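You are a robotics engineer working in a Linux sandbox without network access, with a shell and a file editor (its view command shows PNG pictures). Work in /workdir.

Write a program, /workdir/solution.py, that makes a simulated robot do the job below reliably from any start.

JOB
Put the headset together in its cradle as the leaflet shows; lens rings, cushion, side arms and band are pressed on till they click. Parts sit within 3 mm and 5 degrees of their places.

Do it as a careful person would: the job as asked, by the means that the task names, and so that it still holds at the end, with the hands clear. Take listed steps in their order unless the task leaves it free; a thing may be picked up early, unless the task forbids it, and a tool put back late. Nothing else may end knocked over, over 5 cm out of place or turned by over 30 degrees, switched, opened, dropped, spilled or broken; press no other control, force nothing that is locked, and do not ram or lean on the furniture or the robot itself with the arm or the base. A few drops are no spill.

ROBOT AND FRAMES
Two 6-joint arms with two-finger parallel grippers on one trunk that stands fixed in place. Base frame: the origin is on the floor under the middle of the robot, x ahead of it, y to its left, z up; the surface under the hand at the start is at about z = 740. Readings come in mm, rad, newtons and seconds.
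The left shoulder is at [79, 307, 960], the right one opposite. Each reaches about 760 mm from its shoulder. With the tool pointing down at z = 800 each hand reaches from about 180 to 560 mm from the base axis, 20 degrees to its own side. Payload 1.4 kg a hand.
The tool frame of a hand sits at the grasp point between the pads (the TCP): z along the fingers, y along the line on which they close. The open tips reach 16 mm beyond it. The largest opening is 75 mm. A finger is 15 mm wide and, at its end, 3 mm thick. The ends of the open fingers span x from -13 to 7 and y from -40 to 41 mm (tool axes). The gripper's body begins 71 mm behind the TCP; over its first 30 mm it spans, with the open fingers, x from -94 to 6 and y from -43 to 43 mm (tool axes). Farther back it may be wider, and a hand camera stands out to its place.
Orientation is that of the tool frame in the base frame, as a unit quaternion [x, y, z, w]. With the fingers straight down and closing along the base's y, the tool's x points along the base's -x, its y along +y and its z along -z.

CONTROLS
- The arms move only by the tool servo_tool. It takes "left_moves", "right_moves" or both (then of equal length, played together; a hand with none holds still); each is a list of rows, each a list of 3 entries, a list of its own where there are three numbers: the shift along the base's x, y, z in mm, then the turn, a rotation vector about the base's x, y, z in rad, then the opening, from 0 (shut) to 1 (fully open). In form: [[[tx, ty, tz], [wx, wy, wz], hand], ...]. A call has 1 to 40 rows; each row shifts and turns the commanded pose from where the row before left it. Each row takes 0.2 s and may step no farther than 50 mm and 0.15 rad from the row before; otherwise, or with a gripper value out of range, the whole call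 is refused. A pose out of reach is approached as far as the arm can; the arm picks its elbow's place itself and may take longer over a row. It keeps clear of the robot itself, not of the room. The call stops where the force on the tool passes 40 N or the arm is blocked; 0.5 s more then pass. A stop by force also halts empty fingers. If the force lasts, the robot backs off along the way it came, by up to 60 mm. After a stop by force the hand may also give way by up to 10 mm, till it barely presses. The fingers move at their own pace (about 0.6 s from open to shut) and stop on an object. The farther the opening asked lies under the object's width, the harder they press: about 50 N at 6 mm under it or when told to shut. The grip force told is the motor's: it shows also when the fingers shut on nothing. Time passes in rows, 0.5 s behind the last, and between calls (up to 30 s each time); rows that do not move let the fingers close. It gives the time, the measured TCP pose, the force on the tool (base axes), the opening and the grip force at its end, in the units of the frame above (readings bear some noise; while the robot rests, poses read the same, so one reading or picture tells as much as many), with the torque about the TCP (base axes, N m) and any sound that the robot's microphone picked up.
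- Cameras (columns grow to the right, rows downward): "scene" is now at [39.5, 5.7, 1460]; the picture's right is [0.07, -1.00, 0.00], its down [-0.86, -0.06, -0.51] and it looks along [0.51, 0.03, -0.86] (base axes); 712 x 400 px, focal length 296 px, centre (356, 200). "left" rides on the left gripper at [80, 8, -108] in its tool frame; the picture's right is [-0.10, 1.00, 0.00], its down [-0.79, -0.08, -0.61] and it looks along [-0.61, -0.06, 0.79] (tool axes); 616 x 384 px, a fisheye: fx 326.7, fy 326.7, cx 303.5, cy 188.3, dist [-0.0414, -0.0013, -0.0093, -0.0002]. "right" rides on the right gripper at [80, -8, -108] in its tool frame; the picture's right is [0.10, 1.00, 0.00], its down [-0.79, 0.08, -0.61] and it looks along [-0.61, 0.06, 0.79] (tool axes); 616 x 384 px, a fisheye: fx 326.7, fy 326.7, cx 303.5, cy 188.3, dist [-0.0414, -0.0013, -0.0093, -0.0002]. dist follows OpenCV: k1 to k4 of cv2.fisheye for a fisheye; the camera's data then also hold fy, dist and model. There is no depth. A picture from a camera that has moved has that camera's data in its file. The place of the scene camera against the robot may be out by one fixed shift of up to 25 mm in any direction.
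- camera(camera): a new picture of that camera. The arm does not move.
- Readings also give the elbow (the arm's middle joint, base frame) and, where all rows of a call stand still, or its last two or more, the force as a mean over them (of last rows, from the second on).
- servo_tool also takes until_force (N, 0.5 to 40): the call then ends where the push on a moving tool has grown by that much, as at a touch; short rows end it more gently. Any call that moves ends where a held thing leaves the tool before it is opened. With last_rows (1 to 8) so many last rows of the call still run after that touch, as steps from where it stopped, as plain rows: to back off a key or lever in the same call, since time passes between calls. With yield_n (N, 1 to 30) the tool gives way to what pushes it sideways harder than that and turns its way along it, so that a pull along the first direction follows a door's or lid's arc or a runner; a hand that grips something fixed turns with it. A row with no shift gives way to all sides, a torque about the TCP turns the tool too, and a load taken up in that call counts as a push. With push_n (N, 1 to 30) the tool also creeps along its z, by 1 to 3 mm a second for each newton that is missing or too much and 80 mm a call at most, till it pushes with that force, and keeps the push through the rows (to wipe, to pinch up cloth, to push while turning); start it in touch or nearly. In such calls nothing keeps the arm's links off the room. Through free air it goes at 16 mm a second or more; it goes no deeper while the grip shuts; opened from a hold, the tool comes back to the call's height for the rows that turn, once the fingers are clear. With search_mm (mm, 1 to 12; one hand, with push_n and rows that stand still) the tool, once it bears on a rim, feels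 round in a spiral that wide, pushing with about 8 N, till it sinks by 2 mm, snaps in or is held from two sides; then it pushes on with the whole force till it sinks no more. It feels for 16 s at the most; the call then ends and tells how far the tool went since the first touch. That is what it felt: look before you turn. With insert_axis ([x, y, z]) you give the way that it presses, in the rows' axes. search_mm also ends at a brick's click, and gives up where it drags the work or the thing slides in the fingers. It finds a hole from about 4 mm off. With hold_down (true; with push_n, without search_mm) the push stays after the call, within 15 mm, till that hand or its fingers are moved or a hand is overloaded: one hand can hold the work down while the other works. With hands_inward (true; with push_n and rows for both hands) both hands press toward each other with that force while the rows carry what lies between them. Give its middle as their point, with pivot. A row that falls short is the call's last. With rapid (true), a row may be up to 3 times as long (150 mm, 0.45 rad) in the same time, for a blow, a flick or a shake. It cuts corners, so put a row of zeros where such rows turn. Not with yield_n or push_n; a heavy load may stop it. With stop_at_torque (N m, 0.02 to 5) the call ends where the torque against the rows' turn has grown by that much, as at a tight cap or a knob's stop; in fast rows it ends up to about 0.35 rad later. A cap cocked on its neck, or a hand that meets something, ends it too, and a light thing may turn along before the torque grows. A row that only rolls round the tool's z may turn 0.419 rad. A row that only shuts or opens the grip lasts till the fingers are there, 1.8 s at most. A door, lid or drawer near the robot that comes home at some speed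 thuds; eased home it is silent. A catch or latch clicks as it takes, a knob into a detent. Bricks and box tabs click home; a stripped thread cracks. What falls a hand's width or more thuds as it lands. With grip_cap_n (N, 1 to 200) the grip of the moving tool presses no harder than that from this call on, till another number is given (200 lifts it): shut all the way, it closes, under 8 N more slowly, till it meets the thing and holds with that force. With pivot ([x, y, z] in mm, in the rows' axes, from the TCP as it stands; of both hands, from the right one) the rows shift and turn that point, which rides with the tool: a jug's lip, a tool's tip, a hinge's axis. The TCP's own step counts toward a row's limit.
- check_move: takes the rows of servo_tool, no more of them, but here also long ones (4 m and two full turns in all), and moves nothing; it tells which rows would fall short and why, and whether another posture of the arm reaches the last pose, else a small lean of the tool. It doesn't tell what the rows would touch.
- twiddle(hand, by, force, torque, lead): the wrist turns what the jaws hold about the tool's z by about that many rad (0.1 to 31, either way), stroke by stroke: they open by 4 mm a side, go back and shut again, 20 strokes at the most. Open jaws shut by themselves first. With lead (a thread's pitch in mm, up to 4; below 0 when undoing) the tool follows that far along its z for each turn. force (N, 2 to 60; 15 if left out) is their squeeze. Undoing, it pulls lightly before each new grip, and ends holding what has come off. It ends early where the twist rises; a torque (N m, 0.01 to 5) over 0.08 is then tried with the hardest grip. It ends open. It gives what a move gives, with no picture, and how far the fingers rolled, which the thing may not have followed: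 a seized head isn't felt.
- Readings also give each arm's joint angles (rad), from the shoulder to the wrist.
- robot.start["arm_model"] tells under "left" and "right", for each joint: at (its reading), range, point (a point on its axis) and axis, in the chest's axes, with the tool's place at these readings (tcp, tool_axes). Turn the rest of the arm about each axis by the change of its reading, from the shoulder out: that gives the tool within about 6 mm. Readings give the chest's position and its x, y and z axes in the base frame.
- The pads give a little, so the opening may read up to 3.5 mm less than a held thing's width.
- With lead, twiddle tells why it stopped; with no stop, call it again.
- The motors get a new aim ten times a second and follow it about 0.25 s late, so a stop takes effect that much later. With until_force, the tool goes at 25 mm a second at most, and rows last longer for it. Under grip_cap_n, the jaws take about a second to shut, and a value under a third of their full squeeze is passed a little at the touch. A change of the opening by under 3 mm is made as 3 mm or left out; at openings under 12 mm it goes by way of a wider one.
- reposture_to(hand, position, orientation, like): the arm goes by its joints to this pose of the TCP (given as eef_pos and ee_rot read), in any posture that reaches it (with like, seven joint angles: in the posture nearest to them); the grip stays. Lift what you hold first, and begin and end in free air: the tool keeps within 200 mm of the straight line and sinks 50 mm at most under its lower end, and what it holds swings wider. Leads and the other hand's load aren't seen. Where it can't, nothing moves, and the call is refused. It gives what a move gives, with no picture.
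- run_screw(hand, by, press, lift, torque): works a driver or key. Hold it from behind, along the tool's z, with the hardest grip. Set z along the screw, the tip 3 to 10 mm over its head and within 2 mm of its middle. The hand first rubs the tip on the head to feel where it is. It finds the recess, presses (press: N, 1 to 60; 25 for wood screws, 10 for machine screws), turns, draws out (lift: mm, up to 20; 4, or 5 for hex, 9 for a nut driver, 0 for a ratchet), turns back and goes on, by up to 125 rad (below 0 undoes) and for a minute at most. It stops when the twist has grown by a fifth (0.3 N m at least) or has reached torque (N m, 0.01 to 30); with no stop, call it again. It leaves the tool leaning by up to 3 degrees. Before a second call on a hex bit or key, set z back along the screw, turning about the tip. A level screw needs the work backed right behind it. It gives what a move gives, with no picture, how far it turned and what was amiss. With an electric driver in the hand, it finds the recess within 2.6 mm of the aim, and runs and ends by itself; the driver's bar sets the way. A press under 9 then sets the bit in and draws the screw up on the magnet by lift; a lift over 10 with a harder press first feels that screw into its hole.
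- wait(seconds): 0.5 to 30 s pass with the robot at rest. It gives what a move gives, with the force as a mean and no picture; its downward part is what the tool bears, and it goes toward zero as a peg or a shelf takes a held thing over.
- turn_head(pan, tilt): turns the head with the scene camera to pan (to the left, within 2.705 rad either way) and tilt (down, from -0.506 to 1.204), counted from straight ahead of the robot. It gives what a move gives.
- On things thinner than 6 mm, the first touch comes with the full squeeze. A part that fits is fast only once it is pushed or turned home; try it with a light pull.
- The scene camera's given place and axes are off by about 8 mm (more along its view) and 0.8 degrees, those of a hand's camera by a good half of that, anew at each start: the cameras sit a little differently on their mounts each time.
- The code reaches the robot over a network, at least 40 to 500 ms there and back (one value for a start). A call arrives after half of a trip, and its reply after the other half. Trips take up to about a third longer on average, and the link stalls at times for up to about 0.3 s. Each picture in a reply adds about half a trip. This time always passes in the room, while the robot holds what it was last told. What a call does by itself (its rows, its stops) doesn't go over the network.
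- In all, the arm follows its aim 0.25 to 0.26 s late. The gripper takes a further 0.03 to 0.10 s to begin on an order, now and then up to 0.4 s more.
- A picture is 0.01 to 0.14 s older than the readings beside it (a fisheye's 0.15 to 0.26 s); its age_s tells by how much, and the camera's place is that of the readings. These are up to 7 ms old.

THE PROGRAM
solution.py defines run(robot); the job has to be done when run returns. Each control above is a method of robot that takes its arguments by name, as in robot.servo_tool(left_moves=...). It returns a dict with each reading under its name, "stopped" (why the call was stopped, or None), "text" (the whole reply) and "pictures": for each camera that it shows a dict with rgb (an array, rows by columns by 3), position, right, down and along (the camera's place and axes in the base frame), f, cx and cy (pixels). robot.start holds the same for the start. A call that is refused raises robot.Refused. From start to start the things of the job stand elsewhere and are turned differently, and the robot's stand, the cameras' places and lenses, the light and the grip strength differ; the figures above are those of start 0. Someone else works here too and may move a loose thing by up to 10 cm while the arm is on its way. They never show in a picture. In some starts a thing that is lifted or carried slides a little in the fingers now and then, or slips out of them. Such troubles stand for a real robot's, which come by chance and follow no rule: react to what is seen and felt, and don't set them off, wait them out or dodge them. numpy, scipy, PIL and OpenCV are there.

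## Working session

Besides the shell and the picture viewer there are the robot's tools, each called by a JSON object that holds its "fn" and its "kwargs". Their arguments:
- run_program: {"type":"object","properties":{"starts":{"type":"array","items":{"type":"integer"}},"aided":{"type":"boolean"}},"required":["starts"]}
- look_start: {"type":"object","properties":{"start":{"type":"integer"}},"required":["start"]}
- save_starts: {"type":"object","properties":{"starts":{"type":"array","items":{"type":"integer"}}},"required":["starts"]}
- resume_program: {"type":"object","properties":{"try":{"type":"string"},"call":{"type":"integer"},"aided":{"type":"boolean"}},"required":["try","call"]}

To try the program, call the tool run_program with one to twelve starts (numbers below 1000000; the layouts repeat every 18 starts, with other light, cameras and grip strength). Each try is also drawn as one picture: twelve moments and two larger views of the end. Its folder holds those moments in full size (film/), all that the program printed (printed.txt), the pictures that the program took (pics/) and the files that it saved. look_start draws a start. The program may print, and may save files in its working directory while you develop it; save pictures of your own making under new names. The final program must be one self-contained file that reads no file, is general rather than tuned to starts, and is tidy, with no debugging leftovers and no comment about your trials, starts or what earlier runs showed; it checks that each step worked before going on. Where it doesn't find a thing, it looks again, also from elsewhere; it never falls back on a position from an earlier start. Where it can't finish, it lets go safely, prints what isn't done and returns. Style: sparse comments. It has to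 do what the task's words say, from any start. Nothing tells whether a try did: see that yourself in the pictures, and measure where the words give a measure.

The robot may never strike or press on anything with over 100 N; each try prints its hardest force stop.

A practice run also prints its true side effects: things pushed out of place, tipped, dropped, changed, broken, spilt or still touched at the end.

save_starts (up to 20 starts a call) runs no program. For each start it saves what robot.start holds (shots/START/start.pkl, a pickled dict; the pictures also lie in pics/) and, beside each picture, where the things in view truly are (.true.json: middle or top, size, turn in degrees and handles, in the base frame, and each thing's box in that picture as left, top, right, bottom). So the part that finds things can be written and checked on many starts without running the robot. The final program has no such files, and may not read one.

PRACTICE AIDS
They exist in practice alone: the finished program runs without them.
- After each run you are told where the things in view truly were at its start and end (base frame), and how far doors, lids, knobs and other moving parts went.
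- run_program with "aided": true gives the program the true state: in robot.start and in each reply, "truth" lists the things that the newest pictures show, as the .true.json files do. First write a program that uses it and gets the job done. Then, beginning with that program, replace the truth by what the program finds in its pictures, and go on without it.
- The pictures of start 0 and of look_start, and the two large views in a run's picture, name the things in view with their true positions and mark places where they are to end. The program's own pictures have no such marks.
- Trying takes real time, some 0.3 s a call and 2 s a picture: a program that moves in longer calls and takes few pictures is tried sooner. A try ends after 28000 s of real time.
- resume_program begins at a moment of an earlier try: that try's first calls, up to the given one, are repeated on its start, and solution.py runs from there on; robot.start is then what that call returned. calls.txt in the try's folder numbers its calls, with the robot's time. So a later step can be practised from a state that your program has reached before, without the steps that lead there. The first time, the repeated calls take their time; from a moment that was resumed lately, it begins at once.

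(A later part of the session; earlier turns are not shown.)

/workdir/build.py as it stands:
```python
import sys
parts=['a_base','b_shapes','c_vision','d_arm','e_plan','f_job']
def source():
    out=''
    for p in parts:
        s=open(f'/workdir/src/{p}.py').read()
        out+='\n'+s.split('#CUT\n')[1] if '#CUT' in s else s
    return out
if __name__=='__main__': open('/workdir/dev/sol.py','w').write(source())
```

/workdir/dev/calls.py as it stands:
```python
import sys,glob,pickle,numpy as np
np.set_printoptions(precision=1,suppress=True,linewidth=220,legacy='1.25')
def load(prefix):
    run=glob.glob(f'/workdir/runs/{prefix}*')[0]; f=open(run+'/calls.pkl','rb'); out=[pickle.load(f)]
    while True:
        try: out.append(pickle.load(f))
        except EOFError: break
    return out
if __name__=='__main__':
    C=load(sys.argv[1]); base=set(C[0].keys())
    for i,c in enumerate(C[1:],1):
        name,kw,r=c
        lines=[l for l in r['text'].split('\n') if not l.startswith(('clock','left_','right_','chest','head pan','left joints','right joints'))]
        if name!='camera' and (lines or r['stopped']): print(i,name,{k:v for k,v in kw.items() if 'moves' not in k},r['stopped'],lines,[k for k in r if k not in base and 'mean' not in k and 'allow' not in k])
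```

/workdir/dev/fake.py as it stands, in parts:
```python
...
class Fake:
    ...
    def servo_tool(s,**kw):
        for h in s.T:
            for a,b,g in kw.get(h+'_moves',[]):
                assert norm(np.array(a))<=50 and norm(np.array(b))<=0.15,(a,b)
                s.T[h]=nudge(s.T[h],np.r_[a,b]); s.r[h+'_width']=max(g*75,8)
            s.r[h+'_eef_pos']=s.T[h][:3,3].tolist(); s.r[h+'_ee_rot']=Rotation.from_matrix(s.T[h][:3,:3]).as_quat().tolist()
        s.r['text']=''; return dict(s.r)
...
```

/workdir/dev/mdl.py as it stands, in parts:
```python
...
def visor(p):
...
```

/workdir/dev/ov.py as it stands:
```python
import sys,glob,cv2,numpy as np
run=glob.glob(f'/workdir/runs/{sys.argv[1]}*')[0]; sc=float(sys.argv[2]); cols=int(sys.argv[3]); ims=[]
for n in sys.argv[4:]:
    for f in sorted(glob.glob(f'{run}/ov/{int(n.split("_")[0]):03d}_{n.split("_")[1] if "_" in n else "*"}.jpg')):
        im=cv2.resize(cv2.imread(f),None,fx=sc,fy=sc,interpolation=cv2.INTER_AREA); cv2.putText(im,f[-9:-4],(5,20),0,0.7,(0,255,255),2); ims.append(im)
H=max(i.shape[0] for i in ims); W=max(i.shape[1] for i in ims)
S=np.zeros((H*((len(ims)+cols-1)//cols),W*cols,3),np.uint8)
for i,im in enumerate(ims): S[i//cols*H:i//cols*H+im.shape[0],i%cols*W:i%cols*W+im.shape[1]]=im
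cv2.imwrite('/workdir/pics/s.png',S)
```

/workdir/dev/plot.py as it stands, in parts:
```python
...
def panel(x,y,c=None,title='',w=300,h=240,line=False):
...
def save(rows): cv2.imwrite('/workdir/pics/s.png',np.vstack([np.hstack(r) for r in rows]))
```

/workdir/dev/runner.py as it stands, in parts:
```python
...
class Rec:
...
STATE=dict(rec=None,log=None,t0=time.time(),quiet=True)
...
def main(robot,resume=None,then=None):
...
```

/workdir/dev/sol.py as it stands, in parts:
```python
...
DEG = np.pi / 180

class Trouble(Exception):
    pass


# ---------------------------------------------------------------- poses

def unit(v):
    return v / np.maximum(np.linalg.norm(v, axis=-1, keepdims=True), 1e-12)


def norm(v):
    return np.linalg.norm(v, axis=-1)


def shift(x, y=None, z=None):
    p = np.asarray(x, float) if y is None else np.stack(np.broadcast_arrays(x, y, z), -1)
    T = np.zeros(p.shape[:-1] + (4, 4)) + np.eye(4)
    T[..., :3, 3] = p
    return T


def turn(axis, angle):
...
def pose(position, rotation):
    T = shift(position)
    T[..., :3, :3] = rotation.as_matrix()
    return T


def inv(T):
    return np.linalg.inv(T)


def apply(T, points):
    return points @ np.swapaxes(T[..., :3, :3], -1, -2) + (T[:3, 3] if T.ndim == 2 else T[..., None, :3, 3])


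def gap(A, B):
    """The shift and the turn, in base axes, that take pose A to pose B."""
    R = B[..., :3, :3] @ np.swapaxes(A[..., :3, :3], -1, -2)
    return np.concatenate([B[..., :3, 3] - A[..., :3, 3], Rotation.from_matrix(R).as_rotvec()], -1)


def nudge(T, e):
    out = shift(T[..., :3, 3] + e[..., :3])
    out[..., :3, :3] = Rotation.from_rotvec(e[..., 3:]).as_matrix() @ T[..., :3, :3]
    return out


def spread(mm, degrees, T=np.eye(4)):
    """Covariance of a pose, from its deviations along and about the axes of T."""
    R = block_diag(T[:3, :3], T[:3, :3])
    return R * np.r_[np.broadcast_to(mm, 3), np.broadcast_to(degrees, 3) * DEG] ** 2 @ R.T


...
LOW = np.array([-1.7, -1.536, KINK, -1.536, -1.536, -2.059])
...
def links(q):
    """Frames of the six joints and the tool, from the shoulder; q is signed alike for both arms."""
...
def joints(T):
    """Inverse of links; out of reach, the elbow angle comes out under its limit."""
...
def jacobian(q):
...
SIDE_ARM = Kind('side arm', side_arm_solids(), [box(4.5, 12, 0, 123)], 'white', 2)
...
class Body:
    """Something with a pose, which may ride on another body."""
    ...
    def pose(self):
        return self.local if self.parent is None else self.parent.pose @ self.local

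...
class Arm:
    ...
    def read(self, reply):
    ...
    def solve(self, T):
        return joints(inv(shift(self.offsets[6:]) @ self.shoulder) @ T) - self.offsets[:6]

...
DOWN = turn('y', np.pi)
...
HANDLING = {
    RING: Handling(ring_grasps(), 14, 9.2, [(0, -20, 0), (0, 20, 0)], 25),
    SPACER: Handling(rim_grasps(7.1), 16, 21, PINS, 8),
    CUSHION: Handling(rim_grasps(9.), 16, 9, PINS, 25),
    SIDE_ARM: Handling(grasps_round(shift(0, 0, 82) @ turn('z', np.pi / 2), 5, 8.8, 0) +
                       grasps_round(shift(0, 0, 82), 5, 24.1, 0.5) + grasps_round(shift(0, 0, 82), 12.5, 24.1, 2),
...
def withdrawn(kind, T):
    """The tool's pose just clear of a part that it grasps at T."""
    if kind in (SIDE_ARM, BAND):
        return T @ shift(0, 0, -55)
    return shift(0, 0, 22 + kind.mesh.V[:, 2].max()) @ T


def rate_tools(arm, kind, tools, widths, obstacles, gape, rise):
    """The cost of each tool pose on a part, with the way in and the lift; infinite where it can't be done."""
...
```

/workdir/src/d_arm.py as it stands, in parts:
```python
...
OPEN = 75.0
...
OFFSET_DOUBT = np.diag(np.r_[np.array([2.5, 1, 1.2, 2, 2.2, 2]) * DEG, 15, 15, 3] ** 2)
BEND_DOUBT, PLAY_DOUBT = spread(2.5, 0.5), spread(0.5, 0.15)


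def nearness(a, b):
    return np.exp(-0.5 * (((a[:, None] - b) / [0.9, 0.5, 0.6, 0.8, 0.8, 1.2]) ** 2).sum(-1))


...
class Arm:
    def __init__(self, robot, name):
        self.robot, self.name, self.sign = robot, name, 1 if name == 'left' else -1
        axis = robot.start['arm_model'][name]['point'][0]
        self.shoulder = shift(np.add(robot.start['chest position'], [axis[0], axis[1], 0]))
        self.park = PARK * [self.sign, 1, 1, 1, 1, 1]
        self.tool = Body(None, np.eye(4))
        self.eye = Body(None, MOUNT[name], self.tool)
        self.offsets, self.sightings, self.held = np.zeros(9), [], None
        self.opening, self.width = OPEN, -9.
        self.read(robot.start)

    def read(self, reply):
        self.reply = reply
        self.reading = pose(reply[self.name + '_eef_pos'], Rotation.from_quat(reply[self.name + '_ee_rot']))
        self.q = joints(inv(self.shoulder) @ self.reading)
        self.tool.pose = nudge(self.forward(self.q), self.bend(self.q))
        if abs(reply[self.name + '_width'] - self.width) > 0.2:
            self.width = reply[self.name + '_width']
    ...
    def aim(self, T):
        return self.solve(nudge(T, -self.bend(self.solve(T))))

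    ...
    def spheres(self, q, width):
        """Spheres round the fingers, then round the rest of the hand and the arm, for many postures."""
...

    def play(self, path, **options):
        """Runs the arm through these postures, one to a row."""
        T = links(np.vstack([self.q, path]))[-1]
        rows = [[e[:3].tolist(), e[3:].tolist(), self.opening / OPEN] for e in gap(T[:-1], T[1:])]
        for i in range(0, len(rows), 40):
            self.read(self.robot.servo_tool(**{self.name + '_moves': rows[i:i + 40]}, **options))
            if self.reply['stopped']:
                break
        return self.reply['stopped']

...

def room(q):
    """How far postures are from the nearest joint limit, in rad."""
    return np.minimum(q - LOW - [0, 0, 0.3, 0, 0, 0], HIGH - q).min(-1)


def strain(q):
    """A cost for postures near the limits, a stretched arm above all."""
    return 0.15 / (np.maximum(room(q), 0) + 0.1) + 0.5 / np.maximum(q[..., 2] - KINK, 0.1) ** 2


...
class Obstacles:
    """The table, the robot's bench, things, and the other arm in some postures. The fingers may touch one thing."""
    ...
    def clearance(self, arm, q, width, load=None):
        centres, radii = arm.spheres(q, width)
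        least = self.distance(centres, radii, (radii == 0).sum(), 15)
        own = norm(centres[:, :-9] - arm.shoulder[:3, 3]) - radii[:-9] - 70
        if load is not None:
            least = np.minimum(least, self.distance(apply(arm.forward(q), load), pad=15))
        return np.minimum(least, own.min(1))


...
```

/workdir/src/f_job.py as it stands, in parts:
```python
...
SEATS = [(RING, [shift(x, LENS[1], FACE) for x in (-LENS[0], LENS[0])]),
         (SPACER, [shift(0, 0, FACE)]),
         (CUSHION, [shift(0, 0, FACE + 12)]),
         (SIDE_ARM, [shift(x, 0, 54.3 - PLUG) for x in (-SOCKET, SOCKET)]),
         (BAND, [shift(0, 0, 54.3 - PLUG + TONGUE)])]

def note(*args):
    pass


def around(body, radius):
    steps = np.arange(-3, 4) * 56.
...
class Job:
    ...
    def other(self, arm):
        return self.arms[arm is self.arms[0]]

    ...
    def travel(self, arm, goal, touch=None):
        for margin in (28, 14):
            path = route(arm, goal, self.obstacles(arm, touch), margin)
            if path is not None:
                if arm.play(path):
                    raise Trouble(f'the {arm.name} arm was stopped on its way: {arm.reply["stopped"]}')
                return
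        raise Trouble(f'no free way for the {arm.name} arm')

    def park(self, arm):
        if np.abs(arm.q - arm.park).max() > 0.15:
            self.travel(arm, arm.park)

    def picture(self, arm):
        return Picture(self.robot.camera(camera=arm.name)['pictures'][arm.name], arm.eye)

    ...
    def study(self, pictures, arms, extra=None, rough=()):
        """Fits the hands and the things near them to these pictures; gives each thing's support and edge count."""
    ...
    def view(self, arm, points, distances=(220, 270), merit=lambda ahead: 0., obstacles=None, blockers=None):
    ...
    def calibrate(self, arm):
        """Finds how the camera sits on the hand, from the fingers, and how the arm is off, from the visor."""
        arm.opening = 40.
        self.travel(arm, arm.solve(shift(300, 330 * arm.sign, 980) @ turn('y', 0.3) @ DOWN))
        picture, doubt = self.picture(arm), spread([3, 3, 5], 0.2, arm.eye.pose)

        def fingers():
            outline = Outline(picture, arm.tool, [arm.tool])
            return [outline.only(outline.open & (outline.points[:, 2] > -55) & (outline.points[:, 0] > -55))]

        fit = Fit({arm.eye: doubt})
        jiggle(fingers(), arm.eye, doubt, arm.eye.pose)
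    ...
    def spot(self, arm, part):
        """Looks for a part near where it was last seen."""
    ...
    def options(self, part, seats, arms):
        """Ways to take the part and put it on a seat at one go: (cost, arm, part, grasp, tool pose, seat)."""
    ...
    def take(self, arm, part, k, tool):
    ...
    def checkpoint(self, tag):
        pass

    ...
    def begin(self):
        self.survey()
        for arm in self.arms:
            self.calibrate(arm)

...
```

View /workdir/pics/s.png

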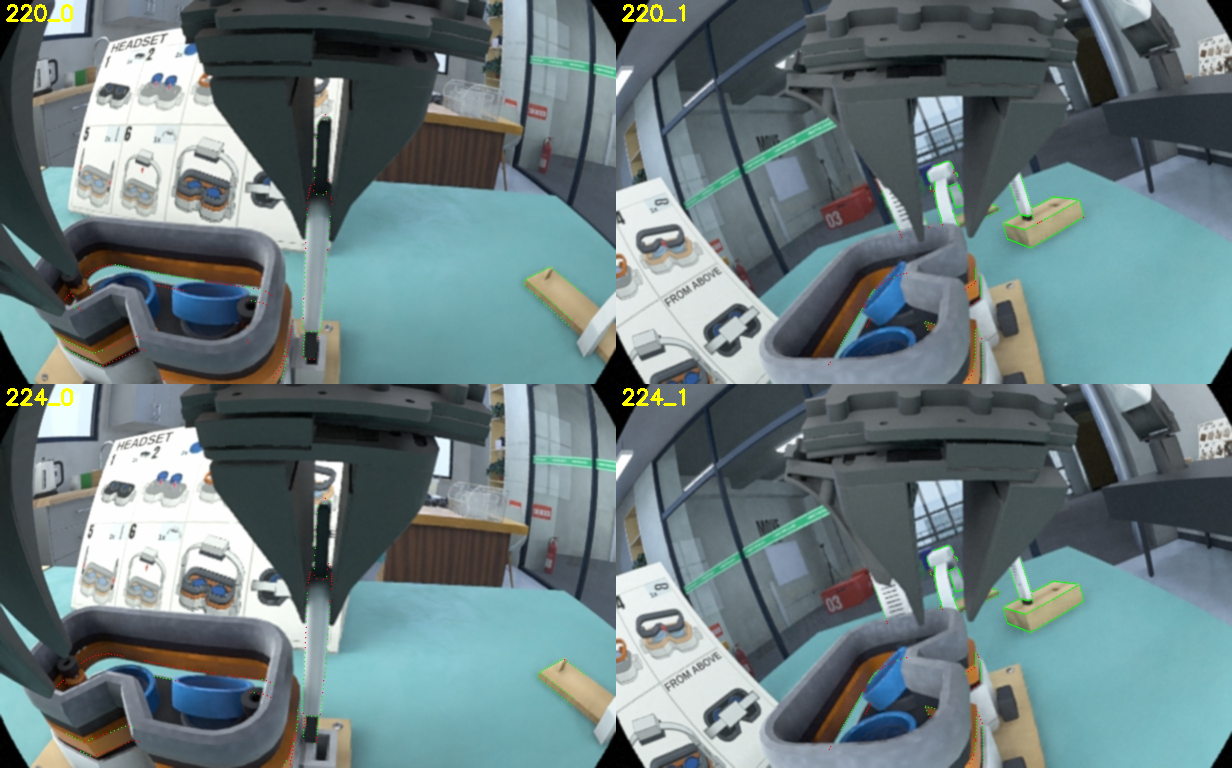

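```bash
cd /workdir && cat > dev/exp1.py <<'E'
import runner
from sol import *
import sol,pickle
def run(robot):
    rec=runner.STATE['rec']=runner.Rec(robot); runner.STATE['log']=open('notes.txt','w')
    arm=Arm(rec,'left'); log=[]
    cmd=[arm.q.copy()]
    def go(path,tag,**kw):
        T=links(np.vstack([cmd[0],path]))[-1]
        rows=[[e[:3].tolist(),e[3:].tolist(),0.] for e in gap(T[:-1],T[1:])]
        r=rec.servo_tool(left_moves=rows,**kw); arm.read(r); cmd[0]=np.array(path[-1])
        J=jacobian(arm.q); J[:3]/=1000
        log.append((tag,cmd[0].copy(),arm.q.copy(),J.T@np.r_[r['left_contact_force'],r['left_wrist_torque']],np.array(r['left_contact_force']),np.array(r['left_joint angles']),r['stopped'],'out of reach' in r['text']))
        return r
    def to(q,n=20,tag='move'): return go(np.linspace(cmd[0],q,n+1)[1:],tag)
    K=np.array([80,80,80,40,10,10.])
    to(arm.solve(shift(400,250,900)@turn('y',-0.2)@DOWN))
    for k,R in enumerate([turn('y',-0.1),turn('y',-0.6),turn('x',0.4)@turn('y',-0.2)]):
        to(arm.solve(shift(420,250,800)@R@DOWN),12)
        for z in np.arange(775,735,-4):
            r=to(arm.solve(shift(420,250,z)@R@DOWN),2,f'down{k}')
            if z<760 and arm.reading[2,3]-z>8: break
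        base=cmd[0].copy(); J=jacobian(arm.q); J[:3]/=1000
        for F in (3,6,9,12,15,18,21,24,20,16,12,8,4,0):
            r=to(base+J.T@np.r_[0,0,-F,0,0,0]/K,2,f'press{k}')
            if r['stopped']: cmd[0]=arm.q.copy(); break
        to(arm.solve(shift(420,250,800)@R@DOWN),8)
    to(arm.solve(shift(480,100,900)@turn('y',-0.4)@DOWN),15)
    for j in range(6):
        for s in [1]*8+[-1]*14+[1]*10:
            to(cmd[0]+np.eye(6)[j]*s*0.004,1,f'j{j}')
    pickle.dump(log,open('log.pkl','wb'))
E
cat > solution.py <<'E'
import sys; sys.path.insert(0,'/workdir/dev')
import exp1
def run(robot): exp1.run(robot)
E
```

```text
(no output)
```

{"fn": "run_program", "kwargs": {"starts": [2]}}

```text
start 2: the program ran to its end; ended at 350 s after 264 calls; force stops 0; side effects: none; picture: runs/011_start2/film.png
truly, at the start (base frame, mm): spacer frame middle [568.0, 189.0, 746.0], turned -175.0 degrees; lens ring middle [360.0, 39.0, 747.0], turned 110.0 degrees; side arm middle [358.0, -235.0, 807.0], turned 23.0 degrees; lens ring middle [561.0, -260.0, 747.0], turned -85.0 degrees; side arm middle [400.0, -217.0, 807.0], turned 23.0 degrees; face cushion middle [572.0, 365.0, 754.0], turned -1.0 degrees; battery band middle [511.0, -438.0, 794.0], turned 88.0 degrees; slotted block middle [379.0, -226.0, 752.0], turned 23.0 degrees; band rest middle [540.0, -377.0, 751.0], turned 20.0 degrees; headset visor middle [500.0, 20.0, 783.0], turned -90.0 degrees
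truly, at the end (base frame, mm): spacer frame middle [568.0, 189.0, 746.0], turned -175.0 degrees; lens ring middle [360.0, 39.0, 747.0], turned 110.0 degrees; side arm middle [358.0, -235.0, 807.0], turned 23.0 degrees; lens ring middle [561.0, -260.0, 747.0], turned -85.0 degrees; side arm middle [400.0, -217.0, 807.0], turned 23.0 degrees; face cushion middle [572.0, 365.0, 754.0], turned -1.0 degrees; battery band middle [511.0, -438.0, 794.0], turned 88.0 degrees; headset visor middle [500.0, 20.0, 783.0], turned -90.0 degrees; slotted block middle [379.0, -226.0, 752.0], turned 23.0 degrees; leaflet middle [796.0, 117.0, 873.0], turned -95.0 degrees; band rest middle [540.0, -377.0, 751.0], turned 20.0 degrees
```

```bash
cd /workdir && cat > dev/an1.py <<'E'
import sys; sys.path.insert(0,'/workdir/dev')
from calls import *; from sol import *; from plot import *
L=pickle.load(open('/workdir/runs/011_start2/log.pkl','rb'))
print('oor',sum(l[7] for l in L))
P=[l for l in L if l[0].startswith(('press','down'))]
lag=np.array([l[1]-l[2] for l in P])*1000; tau=np.array([l[3] for l in P]); c=[int(l[0][-1]) for l in P]
r0=[panel(lag[:,j],-tau[:,j],c,f'-tau vs lag {j}',260,240,True) for j in range(6)]
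for j in range(6): print(j,np.polyfit(lag[:,j]/1000,-tau[:,j],1).round(2).tolist(),round(np.corrcoef(lag[:,j],tau[:,j])[0,1],2))
r1=[];r2=[];r3=[]
for j in range(6):
    P=[l for l in L if l[0]==f'j{j}']; qc=np.array([l[1] for l in P])*1000; q=np.array([l[2] for l in P])*1000; tau=np.array([l[3] for l in P])
    r1.append(panel(qc[:,j]-qc[0,j],q[:,j]-qc[0,j],None,f'q vs cmd {j}',260,240,True)); r2.append(panel(qc[:,j]-q[:,j],-tau[:,j],None,'-tau vs lag',260,240,True))
    print(j,'lag',(qc-q)[:,j].round().astype(int).tolist(),'others sd',q.std(0))
save([r0,r1,r2])
for l in L:
    if l[0]=='press1': print((links(l[2])[-1]@shift(0,0,15))[:3,3],l[4],((l[1]-l[2])*1000).round())
E
python3 dev/an1.py
```

```text
oor 0
0 [32.7, 0.02] -0.32
1 [85.2, -0.57] -0.99
2 [81.0, -0.17] -0.95
3 [13.42, 0.03] -0.75
4 [10.93, -0.01] -0.97
5 [12.74, 0.04] -0.96
0 lag [1, 2, 4, 4, 4, 2, 2, 3, 1, 0, -3, -3, -4, -4, -3, 0, 0, -3, -4, -5, 0, 1, 3, 4, 6, 5, 3, 4, 5, 4, 3, 6] others sd [15.5  1.4  2.2  2.9  1.3  1.2]
1 lag [-4, 1, 4, 8, 10, 13, 7, 11, 7, 5, 0, -5, -6, -12, -15, -19, -18, -19, -23, -14, -17, -20, -16, -14, -10, -6, -1, 1, 6, 11, 4, 9] others sd [1.2 9.2 2.3 3.1 1.3 1. ]
2 lag [-1, 4, 6, 9, 8, 2, 7, 9, 6, 3, -2, 5, 7, 3, 2, 5, 1, -2, -6, -5, 4, 1, 4, -1, 1, 4, 5, 1, 4, 4, 3, 7] others sd [ 0.9  2.3 13.7  3.2  1.1  0.8]
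3 lag [-1, 3, -3, 0, 2, 9, 2, 5, 2, -3, -7, -10, -5, -11, 1, -7, -13, -4, -9, -6, -9, -14, -11, -7, -4, -3, 2, 2, 6, -4, -2, 2] others sd [ 1.1  0.9  4.  12.9  1.4  0.7]
4 lag [2, 4, 5, 6, 6, 8, 1, 6, 2, -2, -6, -6, -7, -4, -8, -5, -12, -7, -8, -7, -11, -9, -4, 0, 4, 3, 7, 3, 5, 9, 6, 10] others sd [ 0.8  1.   2.3  2.9 13.6  1.1]
5 lag [-3, 2, 6, -2, 2, 5, 8, 7, 1, -3, -8, -4, -7, -7, -12, -10, -8, -6, -11, -9, -8, -13, -10, -4, 0, -2, 2, 4, 5, 4, 7, 2] others sd [ 0.8  1.1  1.9  1.5  1.6 12.8]
[ 370.8  -50.6 -208.3] [-3.8  0.2 13.3] [  0.  44.  10. -14.  -3.  -2.]
[ 370.4  -50.7 -209.2] [-6.9  1.2 17.3] [ 0. 55. 14.  4. -3. -2.]
[ 370.3  -50.4 -209.6] [-5.3  0.4 20.1] [ 0. 66. 22. 13. -8. -1.]
[ 369.7  -51.5 -210.5] [-5.9  0.6 23.8] [  4.  77.  29.  25. -11.  -3.]
[ 369.7  -50.8 -210.8] [-6.7  0.5 25.8] [  2.  89.  33.  42. -13.  -1.]
[ 369.3  -51.2 -211.6] [-7.8 -0.2 28.2] [  2. 100.  37.  58. -14.  -1.]
[ 366.8  -50.4 -215.4] [-6.8 -0.3 30.8] [  2. 104.  40.  75. -17.  -1.]
[ 366.6  -51.4 -215.9] [-7.6  1.  32.6] [  4. 115.  48.  85. -18.  -1.]
[ 367.6  -50.6 -214.1] [-9.3  1.  28. ] [  3. 103.  37.  73. -17.  -1.]
[ 369.5  -50.7 -211.2] [-8.5  0.6 26.6] [  2.  93.  35.  46. -14.  -3.]
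[ 370.1  -50.5 -210.3] [-7.7  0.3 24.5] [  2.  78.  24.  35. -14.  -2.]
[ 370.3  -50.  -209.4] [-7.3  0.4 16. ] [ 0. 63. 15. 17. -9. -1.]
[ 370.5  -50.4 -208.8] [-7.   0.2 14.2] [ 2. 47. 10. -5. -8. -0.]
[ 371.   -49.9 -208.3] [-7.1  0.7 11.6] [  0.  31.  -0. -17.  -5.  -0.]
```

View /workdir/pics/s.png

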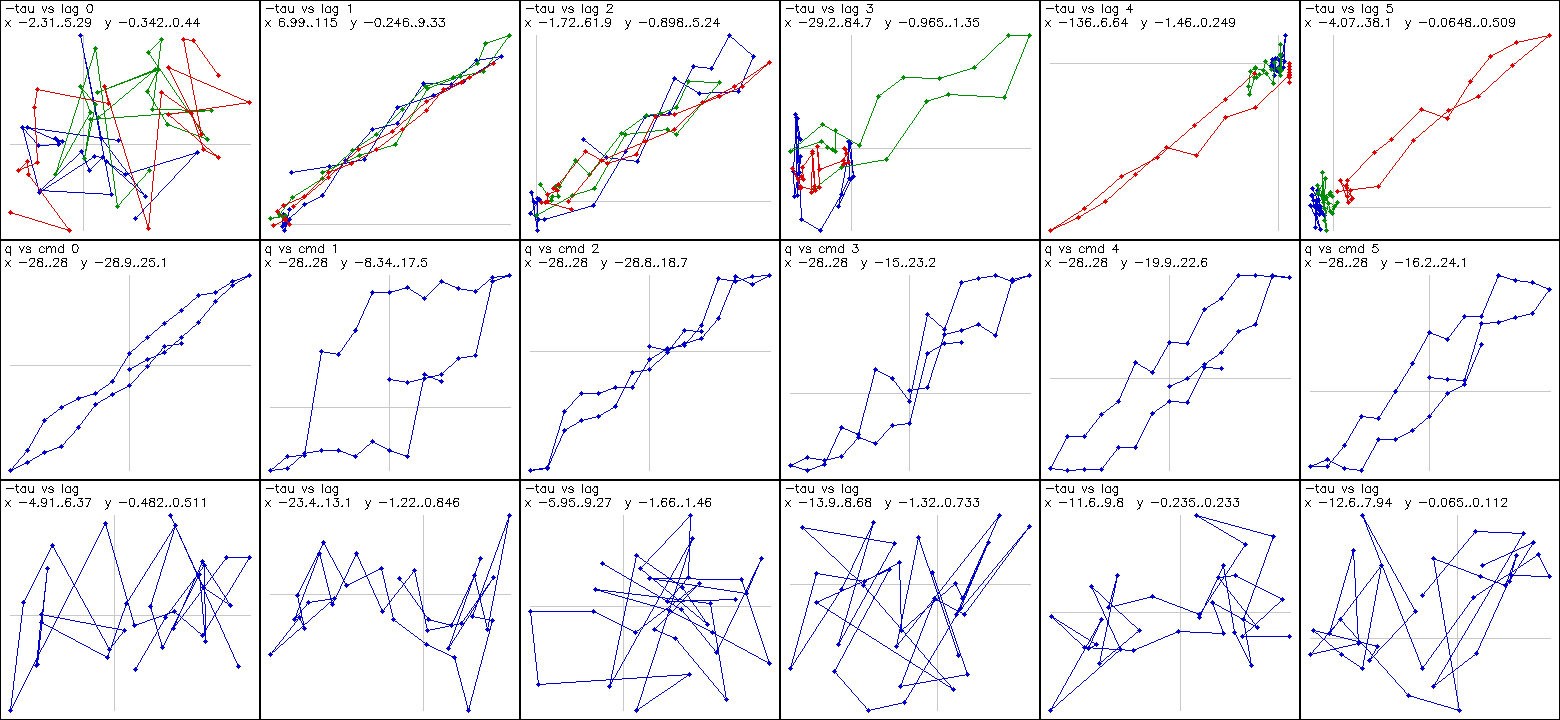

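```bash
cd /workdir && cat > dev/an2.py <<'E'
import sys; sys.path.insert(0,'/workdir/dev')
from calls import *; from sol import *; from plot import *
L=pickle.load(open('/workdir/runs/011_start2/log.pkl','rb'))
for j in range(6):
    P=[l for l in L if l[0]==f'j{j}']; qc=np.array([l[1] for l in P]); q=np.array([l[2] for l in P]); A=np.array([l[5] for l in P])[:,[0,1,3,4,5,6]]
    X=links(q)[-1][:,:3,3]; c=jacobian(q.mean(0))[:3,j]; d=np.diff(X,axis=0); s=d@c/(c@c); res=d-s[:,None]*c
    print(j,'lever',c,'steps',(s*1000).round().astype(int).tolist(),'res',res.std(0).round(2).tolist())
    print('   angle steps',(np.diff(A[:,j])*1000).round().astype(int).tolist(),'sd',(np.diff(A,axis=0).std(0)*1000))
E
python3 dev/an2.py
```

```text
0 lever [198.  420.6  -0. ] steps [2, 2, 4, 5, 5, 5, 3, -2, -3, -1, -5, -3, -4, -4, -7, -3, -3, -2, -3, -8, -5, 2, 3, 2, 5, 6, 3, 3, 5, 6, 2] res [0.33, 0.16, 0.43]
   angle steps [-3, -2, -4, -5, -5, -5, -4, 4, 1, 2, 4, 3, 4, 5, 7, 3, 2, 3, 2, 9, 5, -2, -3, -2, -3, -7, -4, -2, -5, -5, -2] sd [4.2 0.6 1.9 2.4 1.2 1.5]
1 lever [ -56.8   27.7 -444.9] steps [0, 1, 0, 1, 1, 11, 0, 0, -2, -1, -2, 1, 0, -1, 1, -5, -3, 0, -13, 0, -3, 0, 1, -1, 2, 0, 0, 1, 0, 9, -1] res [0.52, 0.39, 0.08]
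   angle steps [0, 0, 0, 2, 0, 10, 0, 0, 0, 0, 0, 0, -2, 0, 0, -5, -2, 0, -14, 0, -1, 0, 1, 0, 0, 0, 0, 0, 0, 9, 0] sd [1.3 3.7 1.8 4.  0.5 0.8]
2 lever [-253.8  123.6 -292.2] steps [1, 4, 1, 7, 7, 1, 5, 1, -2, -1, -7, -3, -1, -4, -6, 0, -3, -3, -7, -8, 0, 0, 8, 2, 2, 3, 8, 1, 5, 5, 2] res [0.36, 0.43, 0.29]
   angle steps [0, 0, 0, 7, 9, 0, 0, 0, 0, 0, -9, -7, 0, -5, -7, 0, 0, 0, -9, -9, 0, 2, 7, 4, 0, 0, 10, 0, 5, 6, 0] sd [1.7 0.6 4.8 3.3 1.4 0.4]
3 lever [-216.8  105.6  -39.2] steps [10, 8, 0, 3, 2, 8, 0, 1, -2, -2, -3, -9, 0, -3, -5, -7, -7, 1, -10, 0, -3, 0, 0, 2, 6, 0, 6, 0, 18, -1, 1] res [0.21, 0.43, 0.72]
   angle steps [3, 9, 0, 2, 0, 9, 0, 0, 1, 0, 0, -7, 0, -15, 3, 2, -12, 0, -9, 0, 0, 2, 0, 0, 5, 0, 2, 0, 14, 1, 0] sd [1.5 0.9 2.7 5.4 2.  0.5]
4 lever [ 69.9 151.9  11. ] steps [3, 2, 1, 4, 5, 3, 4, -1, -1, 1, 2, -10, -2, -3, -5, -2, -4, -2, -11, 0, -4, 3, 0, 0, 1, 0, 7, 2, 4, 4, 3] res [0.4, 0.19, 0.32]
   angle steps [-2, 7, 2, 5, 0, 10, 0, 0, 0, 0, -5, -2, -7, 0, -7, 0, -7, -1, -6, 0, -7, 0, 2, 0, 4, 0, 8, 2, 0, 7, 0] sd [1.7 0.5 1.  2.4 4.3 1.5]
5 lever [  1.1 -44.4  -1.4] steps [13, 0, 11, 2, -9, 7, 11, 0, -7, -7, -9, 0, 11, -4, -11, 0, -25, 4, -7, -7, 2, 13, -26, 9, 5, 0, 25, -2, 2, 5, 7] res [0.24, 0.01, 0.17]
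   angle steps [0, 0, 12, 0, 2, 0, 5, 3, -1, 0, -7, 0, -4, 0, -7, -5, -5, 0, -6, -5, 0, 0, 0, 0, 5, 0, 4, 3, 2, 4, 5] sd [1.3 0.4 0.5 0.8 1.  4. ]
```

```bash
cd /workdir && cat > dev/an3.py <<'E'
import sys; sys.path.insert(0,'/workdir/dev')
from calls import *; from sol import *
np.set_printoptions(precision=4)
C=load('010'); st=C[0]
class R: start=st
arms={n:Arm(R,n) for n in ('left','right')}
for name,arm in arms.items():
    rs=[r for n,kw,r in C[1:] if n=='servo_tool' and name+'_moves' in kw]
    A=np.array([r[name+'_joint angles'] for r in rs])[:,[0,1,3,4,5,6]]
    T=np.array([pose(r[name+'_eef_pos'],Rotation.from_quat(r[name+'_ee_rot'])) for r in rs]); Q=joints(inv(arm.shoulder)@T)
    fit=np.array([np.polyfit(A[:,j],Q[:,j],1) for j in range(6)]); print(name,fit.T)
    s=np.sign(fit[:,0]); c=np.median(Q-s*A,0); print(c); e=gap(arm.shoulder@links(s*A+c)[-1],T); print(e.mean(0),e.std(0))
    print(st['arm_model'][name]['range'])
for i in (125,126,129,136,139):
    r=C[i][2]
    for a in arms.values(): a.read(r)
    c1,r1=arms['left'].spheres(arms['left'].q[None],6); c2,r2=arms['right'].spheres(arms['right'].q[None],75)
    d=norm(c1[0][:,None]-c2[0])-r1[:,None]-r2; k=np.unravel_index(d.argmin(),d.shape); print(i,d.min(),k,c1[0][k[0]],c2[0][k[1]],len(r1),arms['left'].tool.pose[:3,3],arms['right'].tool.pose[:3,3])
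E
python3 dev/an3.py; ls runs/010_start2/film; grep -n "" runs/010_start2/calls.txt | sed -n '126p'
```

```text
left [[-0.9991  0.9994  0.9997  0.9987  0.9987  0.9988]
 [-0.0003  0.0015 -0.0025  0.0024 -1.5688  0.0001]]
[-0.      0.001  -0.0026  0.0015 -1.5711 -0.    ]
[ 0.1726  0.0521  0.039   0.0001 -0.0001  0.0001] [0.29   0.4052 0.3347 0.0009 0.001  0.0012]
[[-2.58309, 3.01942], [-1.53589, 2.05949], [0.0, 0.0], [0.03491, 3.05433], [-1.53589, 1.53589], [0.03491, 3.10669], [-2.05949, 2.05949]]
right [[ 0.9994  0.9986  0.9978  0.9974 -0.9997 -0.9994]
 [-0.0003  0.0012  0.0017  0.0028  1.5706 -0.    ]]
[-0.0005  0.0007 -0.0019  0.0007  1.5709  0.0004]
[-0.0112 -0.0661 -0.0038  0.0001  0.0003  0.    ] [0.3111 0.2931 0.3575 0.0011 0.0013 0.001 ]
[[-2.58309, 3.01942], [-1.53589, 2.05949], [0.0, 0.0], [0.03491, 3.05433], [-1.53589, 1.53589], [0.03491, 3.10669], [-2.05949, 2.05949]]
125 51.588835037219184 (112, 26) [464.9932 -46.6551 938.0866] [ 476.3601 -113.9775  931.5359] 130 [467.  -14.2 855.9] [ 530.7 -107.3  902.2]
126 51.87647277760573 (112, 26) [465.0932 -46.4551 938.1866] [ 476.3601 -114.0775  931.5359] 130 [467.1 -14.  856. ] [ 530.7 -107.4  902.2]
129 51.76198533557027 (112, 26) [465.1932 -46.4551 938.0866] [ 476.3601 -113.9775  931.4359] 130 [467.2 -14.  855.9] [ 530.7 -107.3  902.1]
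136 51.56560672397892 (112, 26) [465.1932 -46.6551 937.9866] [ 476.296  -113.9703  931.1578] 130 [467.2 -14.2 855.8] [ 530.6 -107.1  901.8]
139 51.52607223146123 (112, 26) [465.1932 -46.7551 937.8866] [ 476.3226 -114.0292  931.093 ] 130 [467.2 -14.3 855.7] [ 530.6 -107.1  901.7]
00_0s.png
01_23s.png
02_54s.png
03_72s.png
04_96s.png
05_126s.png
06_160s.png
07_203s.png
08_263s.png
09_313s.png
10_396s.png
11_468s.png
126:126 278.5 s servo_tool
```

```bash
cd /workdir && python3 - <<'E'
import re
p='/workdir/src/d_arm.py'; s=open(p).read()
s=s.replace('''BEND_DOUBT, PLAY_DOUBT = spread(2.5, 0.5), spread(0.5, 0.15)
''','''BEND_DOUBT, PLAY_DOUBT = spread(2.5, 0.5), spread(0.5, 0.15)

# The joints' stiffness (N mm per rad), and how far friction leaves them behind their command (rad).
STIFFNESS = np.array([80, 80, 80, 10, 10, 10]) * 1e3
DRAG = np.array([3, 10, 3, 5, 5, 5]) / 1e3
''')
s=s.replace('''        self.read(robot.start)

    def read(self, reply):
        self.reply = reply
        self.reading = pose(reply[self.name + '_eef_pos'], Rotation.from_quat(reply[self.name + '_ee_rot']))
        self.q = joints(inv(self.shoulder) @ self.reading)
''','''        self.read(robot.start)
        self.command, self.sag = self.q, np.zeros(6)

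    def read(self, reply):
        self.reply = reply
        angles = np.delete(reply[self.name + '_joint angles'], 2) - [0, 0, 0, 0, np.pi / 2, 0]
        self.q = angles * [-self.sign, 1, 1, 1, self.sign, self.sign]
''')
a=s.index('    def play(self, path'); b=s.index('def room(q)')
s=s[:a]+'''    def send(self, commands, **options):
        """Commands these joint angles, one set to a row; tells whether the arm could follow them."""
        for i in range(0, len(commands), 40):
            T = links(np.vstack([self.command, commands[i:i + 40]]))[-1]
            rows = [[e[:3].tolist(), e[3:].tolist(), self.opening / OPEN] for e in gap(T[:-1], T[1:])]
            self.read(self.robot.servo_tool(**{self.name + '_moves': rows}, **options))
            if self.reply['stopped'] or 'out of reach' in self.reply['text']:
                note('  !!', self.name, [l[:150] for l in self.reply['text'].split('\\n') if 'out of reach' in l], self.reply['stopped'])
                self.command, self.sag = self.q, np.zeros(6)
                return False
            self.command = commands[i:i + 40][-1]
        return True

    def ramp(self, command, rows=1, hold=0):
        e = gap(links(self.command)[-1], links(command)[-1])
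        rows = max(rows, int(max(norm(e[:3]) / 30, np.abs(command - self.command).sum() / 0.12)) + 1)
        return self.send(np.linspace(self.command, command, rows + 1)[np.r_[1:rows + 1, [rows] * hold].astype(int)])

    def play(self, path):
        """Runs the arm through these postures in free air, leading each joint by its friction."""
        path, start = np.array(path), self.q
        way, lead = np.diff(np.vstack([start, path]), axis=0), []
        for k in range(len(path)):
            moving = np.abs(way[max(k - 2, 0):k + 1].sum(0)) > 0.002
            lead.append(np.where(moving, DRAG * np.sign(way[max(k - 2, 0):k + 1].sum(0)), lead[-1] if lead else 0))
        fade = np.maximum(1 - np.arange(1, len(path) + 1) / min(len(path), 4), 0)[:, None]
        done = self.send(path + self.sag + lead + fade * (self.command - start - self.sag))
        if done:
            self.sag = self.sag + 0.5 * (lead[-1] != 0) * np.clip(path[-1] - self.q, -0.05, 0.05)
        return done

    def line(self, T, step=8.):
        e = gap(self.tool.pose, T)
        n = int(max(norm(e[:3]) / step, norm(e[3:]) / 0.06)) + 1
        return self.play([self.aim(nudge(self.tool.pose, e * t)) for t in np.arange(1, n + 1) / n])

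    def settle(self, T, points, tolerance, slack=1.5, tries=5):
        """Works against the joints' friction till these points of the tool are where pose T puts them."""
        for k in range(tries + 1):
            miss = apply(T, points) - apply(self.tool.pose, points)
            low = miss[:, 2].mean()
            note('     settle', miss.mean(0), self.sag * 1000)
            if norm(miss[:, :2]).max() < tolerance and np.abs(miss[:, 2]).max() < slack:
                return True
            if k == tries or not self.line(shift(0, 0, -low * (abs(low) < slack / 2)) @ T):
                return False

    def leaning(self, T, force, point):
        """The command at which the tool, held up at pose T, presses with this force on a point."""
        q = self.aim(T)
        wrench = np.r_[force, np.cross(point - T[:3, 3], force)]
        return q + self.sag + wrench @ jacobian(q + self.offsets[:6]) / STIFFNESS

    def grip(self, opening, rows=1, **options):
        self.opening = float(np.clip(opening, 0, OPEN))
        return self.send(np.tile(self.command, (rows, 1)), **options)


'''+s[b:]
s=s.replace("(radii == 0).sum(), 15)","(radii == 0).sum(), 50)")
s=s.replace('''    return np.minimum(q - LOW - [0, 0, 0.3''','''    return np.minimum(q - LOW - [0, 0, 0.3''')
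open(p,'w').write(s)
p='/workdir/src/a_base.py'; s=open(p).read()
s=s.replace('''class Trouble(Exception):
    pass
''','''class Trouble(Exception):
    pass


def note(*args):
    pass
''')
open(p,'w').write(s)
p='/workdir/src/f_job.py'; s=open(p).read()
s=s.replace('''def note(*args):
    pass


''','')
s=s.replace("if arm.play(path):\n","if not arm.play(path):\n")
s=s.replace("shift(300, 330 * arm.sign, 980) @ turn('y', 0.3) @ DOWN","shift(340, 330 * arm.sign, 960) @ turn('y', -0.15) @ DOWN")
open(p,'w').write(s)
E
cat > dev/exp2.py <<'E'
import runner
from sol import *
import sol
note=runner.note
D=np.array([1,1,1,DEG,DEG,DEG])
def fetch(job,kind,seats):
    parts=[b for b in job.things if b.kind is kind and b.parent is not job.visor]
    cost,arm,part,k,tool,seat=min((o for p in parts for o in job.options(p,seats,job.arms)),key=lambda o:o[0])
    note(kind.name,arm.name,cost,k)
    job.park(job.other(arm)); arm.opening=OPEN
    job.view(arm,apply(part.pose,part.mesh.P[::len(part.mesh.P)//12]),blockers=Obstacles([b for b in job.things if b is not part]))
    assert job.spot(arm,part)
    cost,arm,part,k,tool,seat=min(job.options(part,seats,[arm]),key=lambda o:o[0])
    assert job.take(arm,part,k,tool)
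    return arm,part,seat
def hover(job,arm,part,seat):
    handling,helper=HANDLING[part.kind],job.other(arm)
    placed=Body(part.kind,job.visor.pose@seat); rest=[b for b in job.things if b is not part]
    goals=placed.pose@part.kind.alike
    cost=strain(arm.solve(goals@inv(part.local)))+100*(room(arm.solve(goals@inv(part.local)))<0)
    c2=rate_tools(arm,part.kind,goals@inv(part.local),np.full(len(goals),arm.width),Obstacles(rest+[placed],touch=placed),8,handling.engage+18)
    goal=goals[(cost+np.minimum(c2,50)).argmin()]; note('goal',c2.min(),cost.min())
    above=lambda h: shift(0,0,handling.engage+h)@goal@inv(part.local)
    postures=arm.aim(above(18)),arm.aim(above(-handling.engage)),arm.aim(withdrawn(part.kind,above(-handling.engage)))
    job.travel(arm,postures[0])
    own=unit(apply(goal,handling.guides.mean(0))-apply(above(0),arm.eye.local[:3,3]))
    marks=apply(shift(0,0,handling.engage+4)@goal,handling.guides)
    watching=job.view(helper,marks,(190,230,280),lambda ahead:3*norm(np.cross(ahead,own))+2*ahead[:,2],Obstacles(job.things,arm,postures),Obstacles(rest,arm,postures[:2]))
    note('watching',watching,helper.q); arms=[arm,helper] if watching else [arm]
    for height in (18,5):
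        arm.settle(above(height),apply(part.local,handling.guides),1 if height<10 else 3,2 if height<10 else 5)
        job.study([job.picture(a) for a in arms],arms,rough=[helper.tool,part] if height>10 and watching else [])
        note('  seen',gap(goal,part.pose)/D)
    job.x=arm,part,goal,arms
    job.checkpoint('hover')
def run(robot):
    def go(rec):
        job=Job(rec); job.begin(); job.checkpoint('begun')
        hover(job,*fetch(job,SIDE_ARM,dict(SEATS)[SIDE_ARM]))
        arm,part,goal,arms=job.x
        T=arm.tool.pose
        for i in range(8):
            arm.send(np.array([arm.aim(shift(0,0,h)@T)+arm.sag for h in (6,12,12,9,6,3,0)])); note('peck',gap(goal,part.pose)/D,(arm.command-arm.q)*1000)
    sol.run=go; runner.main(robot)
E
python3 build.py; sed -i 's/exp1/exp2/g' solution.py
```

```text
(no output)
```

{"fn": "run_program", "kwargs": {"starts": [2]}}

```text
start 2: the program ran to its end; ended at 120 s after 49 calls; force stops 0; side effects: loan arm is still touched; picture: runs/012_start2/film.png
truly, at the start (base frame, mm): spacer frame middle [568.0, 189.0, 746.0], turned -175.0 degrees; lens ring middle [360.0, 39.0, 747.0], turned 110.0 degrees; side arm middle [358.0, -235.0, 807.0], turned 23.0 degrees; lens ring middle [561.0, -260.0, 747.0], turned -85.0 degrees; side arm middle [400.0, -217.0, 807.0], turned 23.0 degrees; face cushion middle [572.0, 365.0, 754.0], turned -1.0 degrees; battery band middle [511.0, -438.0, 794.0], turned 88.0 degrees; slotted block middle [379.0, -226.0, 752.0], turned 23.0 degrees; band rest middle [540.0, -377.0, 751.0], turned 20.0 degrees; headset visor middle [500.0, 20.0, 783.0], turned -90.0 degrees
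truly, at the end (base frame, mm): spacer frame middle [568.0, 189.0, 746.0], turned -175.0 degrees; lens ring middle [360.0, 39.0, 747.0], turned 110.0 degrees; side arm middle [356.0, -236.0, 807.0], turned 23.0 degrees; lens ring middle [561.0, -260.0, 747.0], turned -85.0 degrees; side arm middle [504.0, -73.0, 859.0], turned 92.0 degrees; face cushion middle [572.0, 365.0, 754.0], turned -1.0 degrees; battery band middle [511.0, -438.0, 794.0], turned 88.0 degrees; headset visor middle [500.0, 20.0, 783.0], turned -90.0 degrees; slotted block middle [377.0, -227.0, 752.0], turned 23.0 degrees; band rest middle [540.0, -377.0, 751.0], turned 20.0 degrees; leaflet middle [796.0, 117.0, 873.0], turned -95.0 degrees
```

```bash
cd /workdir && cat > nt <<'E'
#!/bin/bash
# nt RUN [from-call] [exclude-regex]
f=$(ls -d /workdir/runs/$1* | head -1)/notes.txt
awk -F'[][]' -v n=${2:-0} '!/^\[/ || $2>=n' $f | grep -v -E "${3:-   find|study}" | sed -e "s/'//g" -e 's/  */ /g' -e 's/\[ /[/g' | cut -c1-${W:-220}
E
chmod +x nt; ./nt 012 22
```

```text
[22] == checkpoint begun 71s real, 9s cpu
[22] side arm right 2.37 22
[27] settle [2.1 1.6 1.2] [0.6 -4.2 0.6 1.9 0.6 -1.9]
[28] settle [1.1 0.6 1.9] [2.2 -4.3 -0.1 1. -2.3 -3.5]
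[29] settle [-2. -5.5 -8.2] [-0.2 -4.9 6.2 -0.7 -0.3 -3.5]
[30] settle [-0.4 -0.7 -0.8] [-0.9 -5.7 9.3 -4. -0.4 -2.4]
[30] at grasp [0.5 0.7 0.8 -0. 0. -0. ] [-0.4, 0.3, -0.1]
[31] width 8.10 8.80 59.80 [-0.3 0.4 -0.9 0. -0. -0. ]
[32] lifted 8.10 None
[33] in hand [-1.7 0. -0.1 0.5 -2.9 1.7]
[33] goal 1.14 0.50
[34] watching False [1.3 -0.2 1.7 1.5 -0. 0. ]
[34] settle [1.5 0.9 -1.3] [-0.8 -2.9 1.4 -4.2 -0.2 -1.5]
[35] seen [-3.9 -0.1 45.1 0. -0.3 -0.4]
[35] settle [3.9 0.1 -15.1] [-0.8 -2.9 1.4 -4.2 -0.2 -1.5]
[36] settle [-1.3 -0.7 -2.3] [-0.8 -2.3 4.4 -5.7 -0.2 -1.5]
[37] settle [-2.6 -0.8 -1.8] [-0.8 -2.3 5. -2.7 -0.2 -1.5]
[38] settle [1.2 0.8 1.6] [-0.8 -1.7 5. -0.7 -0.1 -1.5]
[39] settle [1.9 1.2 1.3] [-0.8 -1.7 1. -0.3 -0.1 -1.5]
[40] settle [1.4 0.9 1.2] [-0.8 -1.1 -1.9 -0.3 -0.1 -1.5]
[41] seen [-1.4 0.2 29.4 -0.3 -0.1 -0.2]
[41] == checkpoint hover 113s real, 11s cpu
[42] peck [-0.3 0.3 31.8 -0.3 -0.2 -0.2] [-0.8 -1.1 7.1 -7.3 1.9 -1.5]
[43] peck [-0.1 0.5 31.3 -0.3 -0.2 -0.2] [-0.8 -1.1 5.1 -4.3 1.9 -1.5]
[44] peck [0.9 2.1 33.3 -0.1 -0.4 -0.1] [-2.8 -1.1 12.1 -7.3 1.9 -1.5]
[45] peck [0.7 0.9 32.7 -0.2 -0.3 -0.2] [-0.8 -1.1 10.1 -7.3 1.9 -1.5]
[46] peck [1.4 1.8 33.3 -0. -0.4 -0.2] [-0.8 -1.1 12.1 -6.3 -0.1 -1.5]
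[47] peck [-0.3 0.9 31.3 -0.2 -0.2 -0.2] [-0.8 -1.1 5.1 -4.3 -0.1 -1.5]
[48] peck [0.2 1.8 32.4 -0.2 -0.4 -0.1] [-2.8 -0.1 7.1 -4.3 1.9 -1.5]
[49] peck [-0.5 1.3 31.3 -0.3 -0.2 -0.1] [-2.8 -1.1 5.1 -4.3 1.9 -1.5]
[49] end 131s real, 11s cpu
```

```bash
cd /workdir && python3 dev/ov.py 012 1 1 41; ./nt 012 22 "settle|find" | grep study
```

```text
[24] study {band: (0.85, 187), slotte: (0.99, 167), side a: (0.84, 100), band r: (0.96, 127), lens r: (0.86, 74)} [-1. 0.2 1.1 -0.3 -0.4 -0.4]
[27] study {visor: (1.0, 28), band: (0.83, 206), slotte: (0.75, 109), side a: (0.94, 111), band r: (0.97, 117)} [1. 1.9 0.7 0.5 -0.5 -0.2]
[33] study {band: (0.82, 94), slotte: (1.0, 65), side a: (0.96, 113), band r: (0.98, 115)} [0.1 -0. -0.5 -0. -0. 0. ]
[35] study {visor: (0.91, 728), spacer: (1.0, 415), side a: (0.65, 77), band r: (1.0, 58)} [-1.1 1. 0.4 0.1 -0. 0. ]
[41] study {visor: (0.92, 764), spacer: (0.99, 383), side a: (0.67, 78), band r: (1.0, 54)} [-0. 1.4 0.3 0.1 -0.1 0.1]
```

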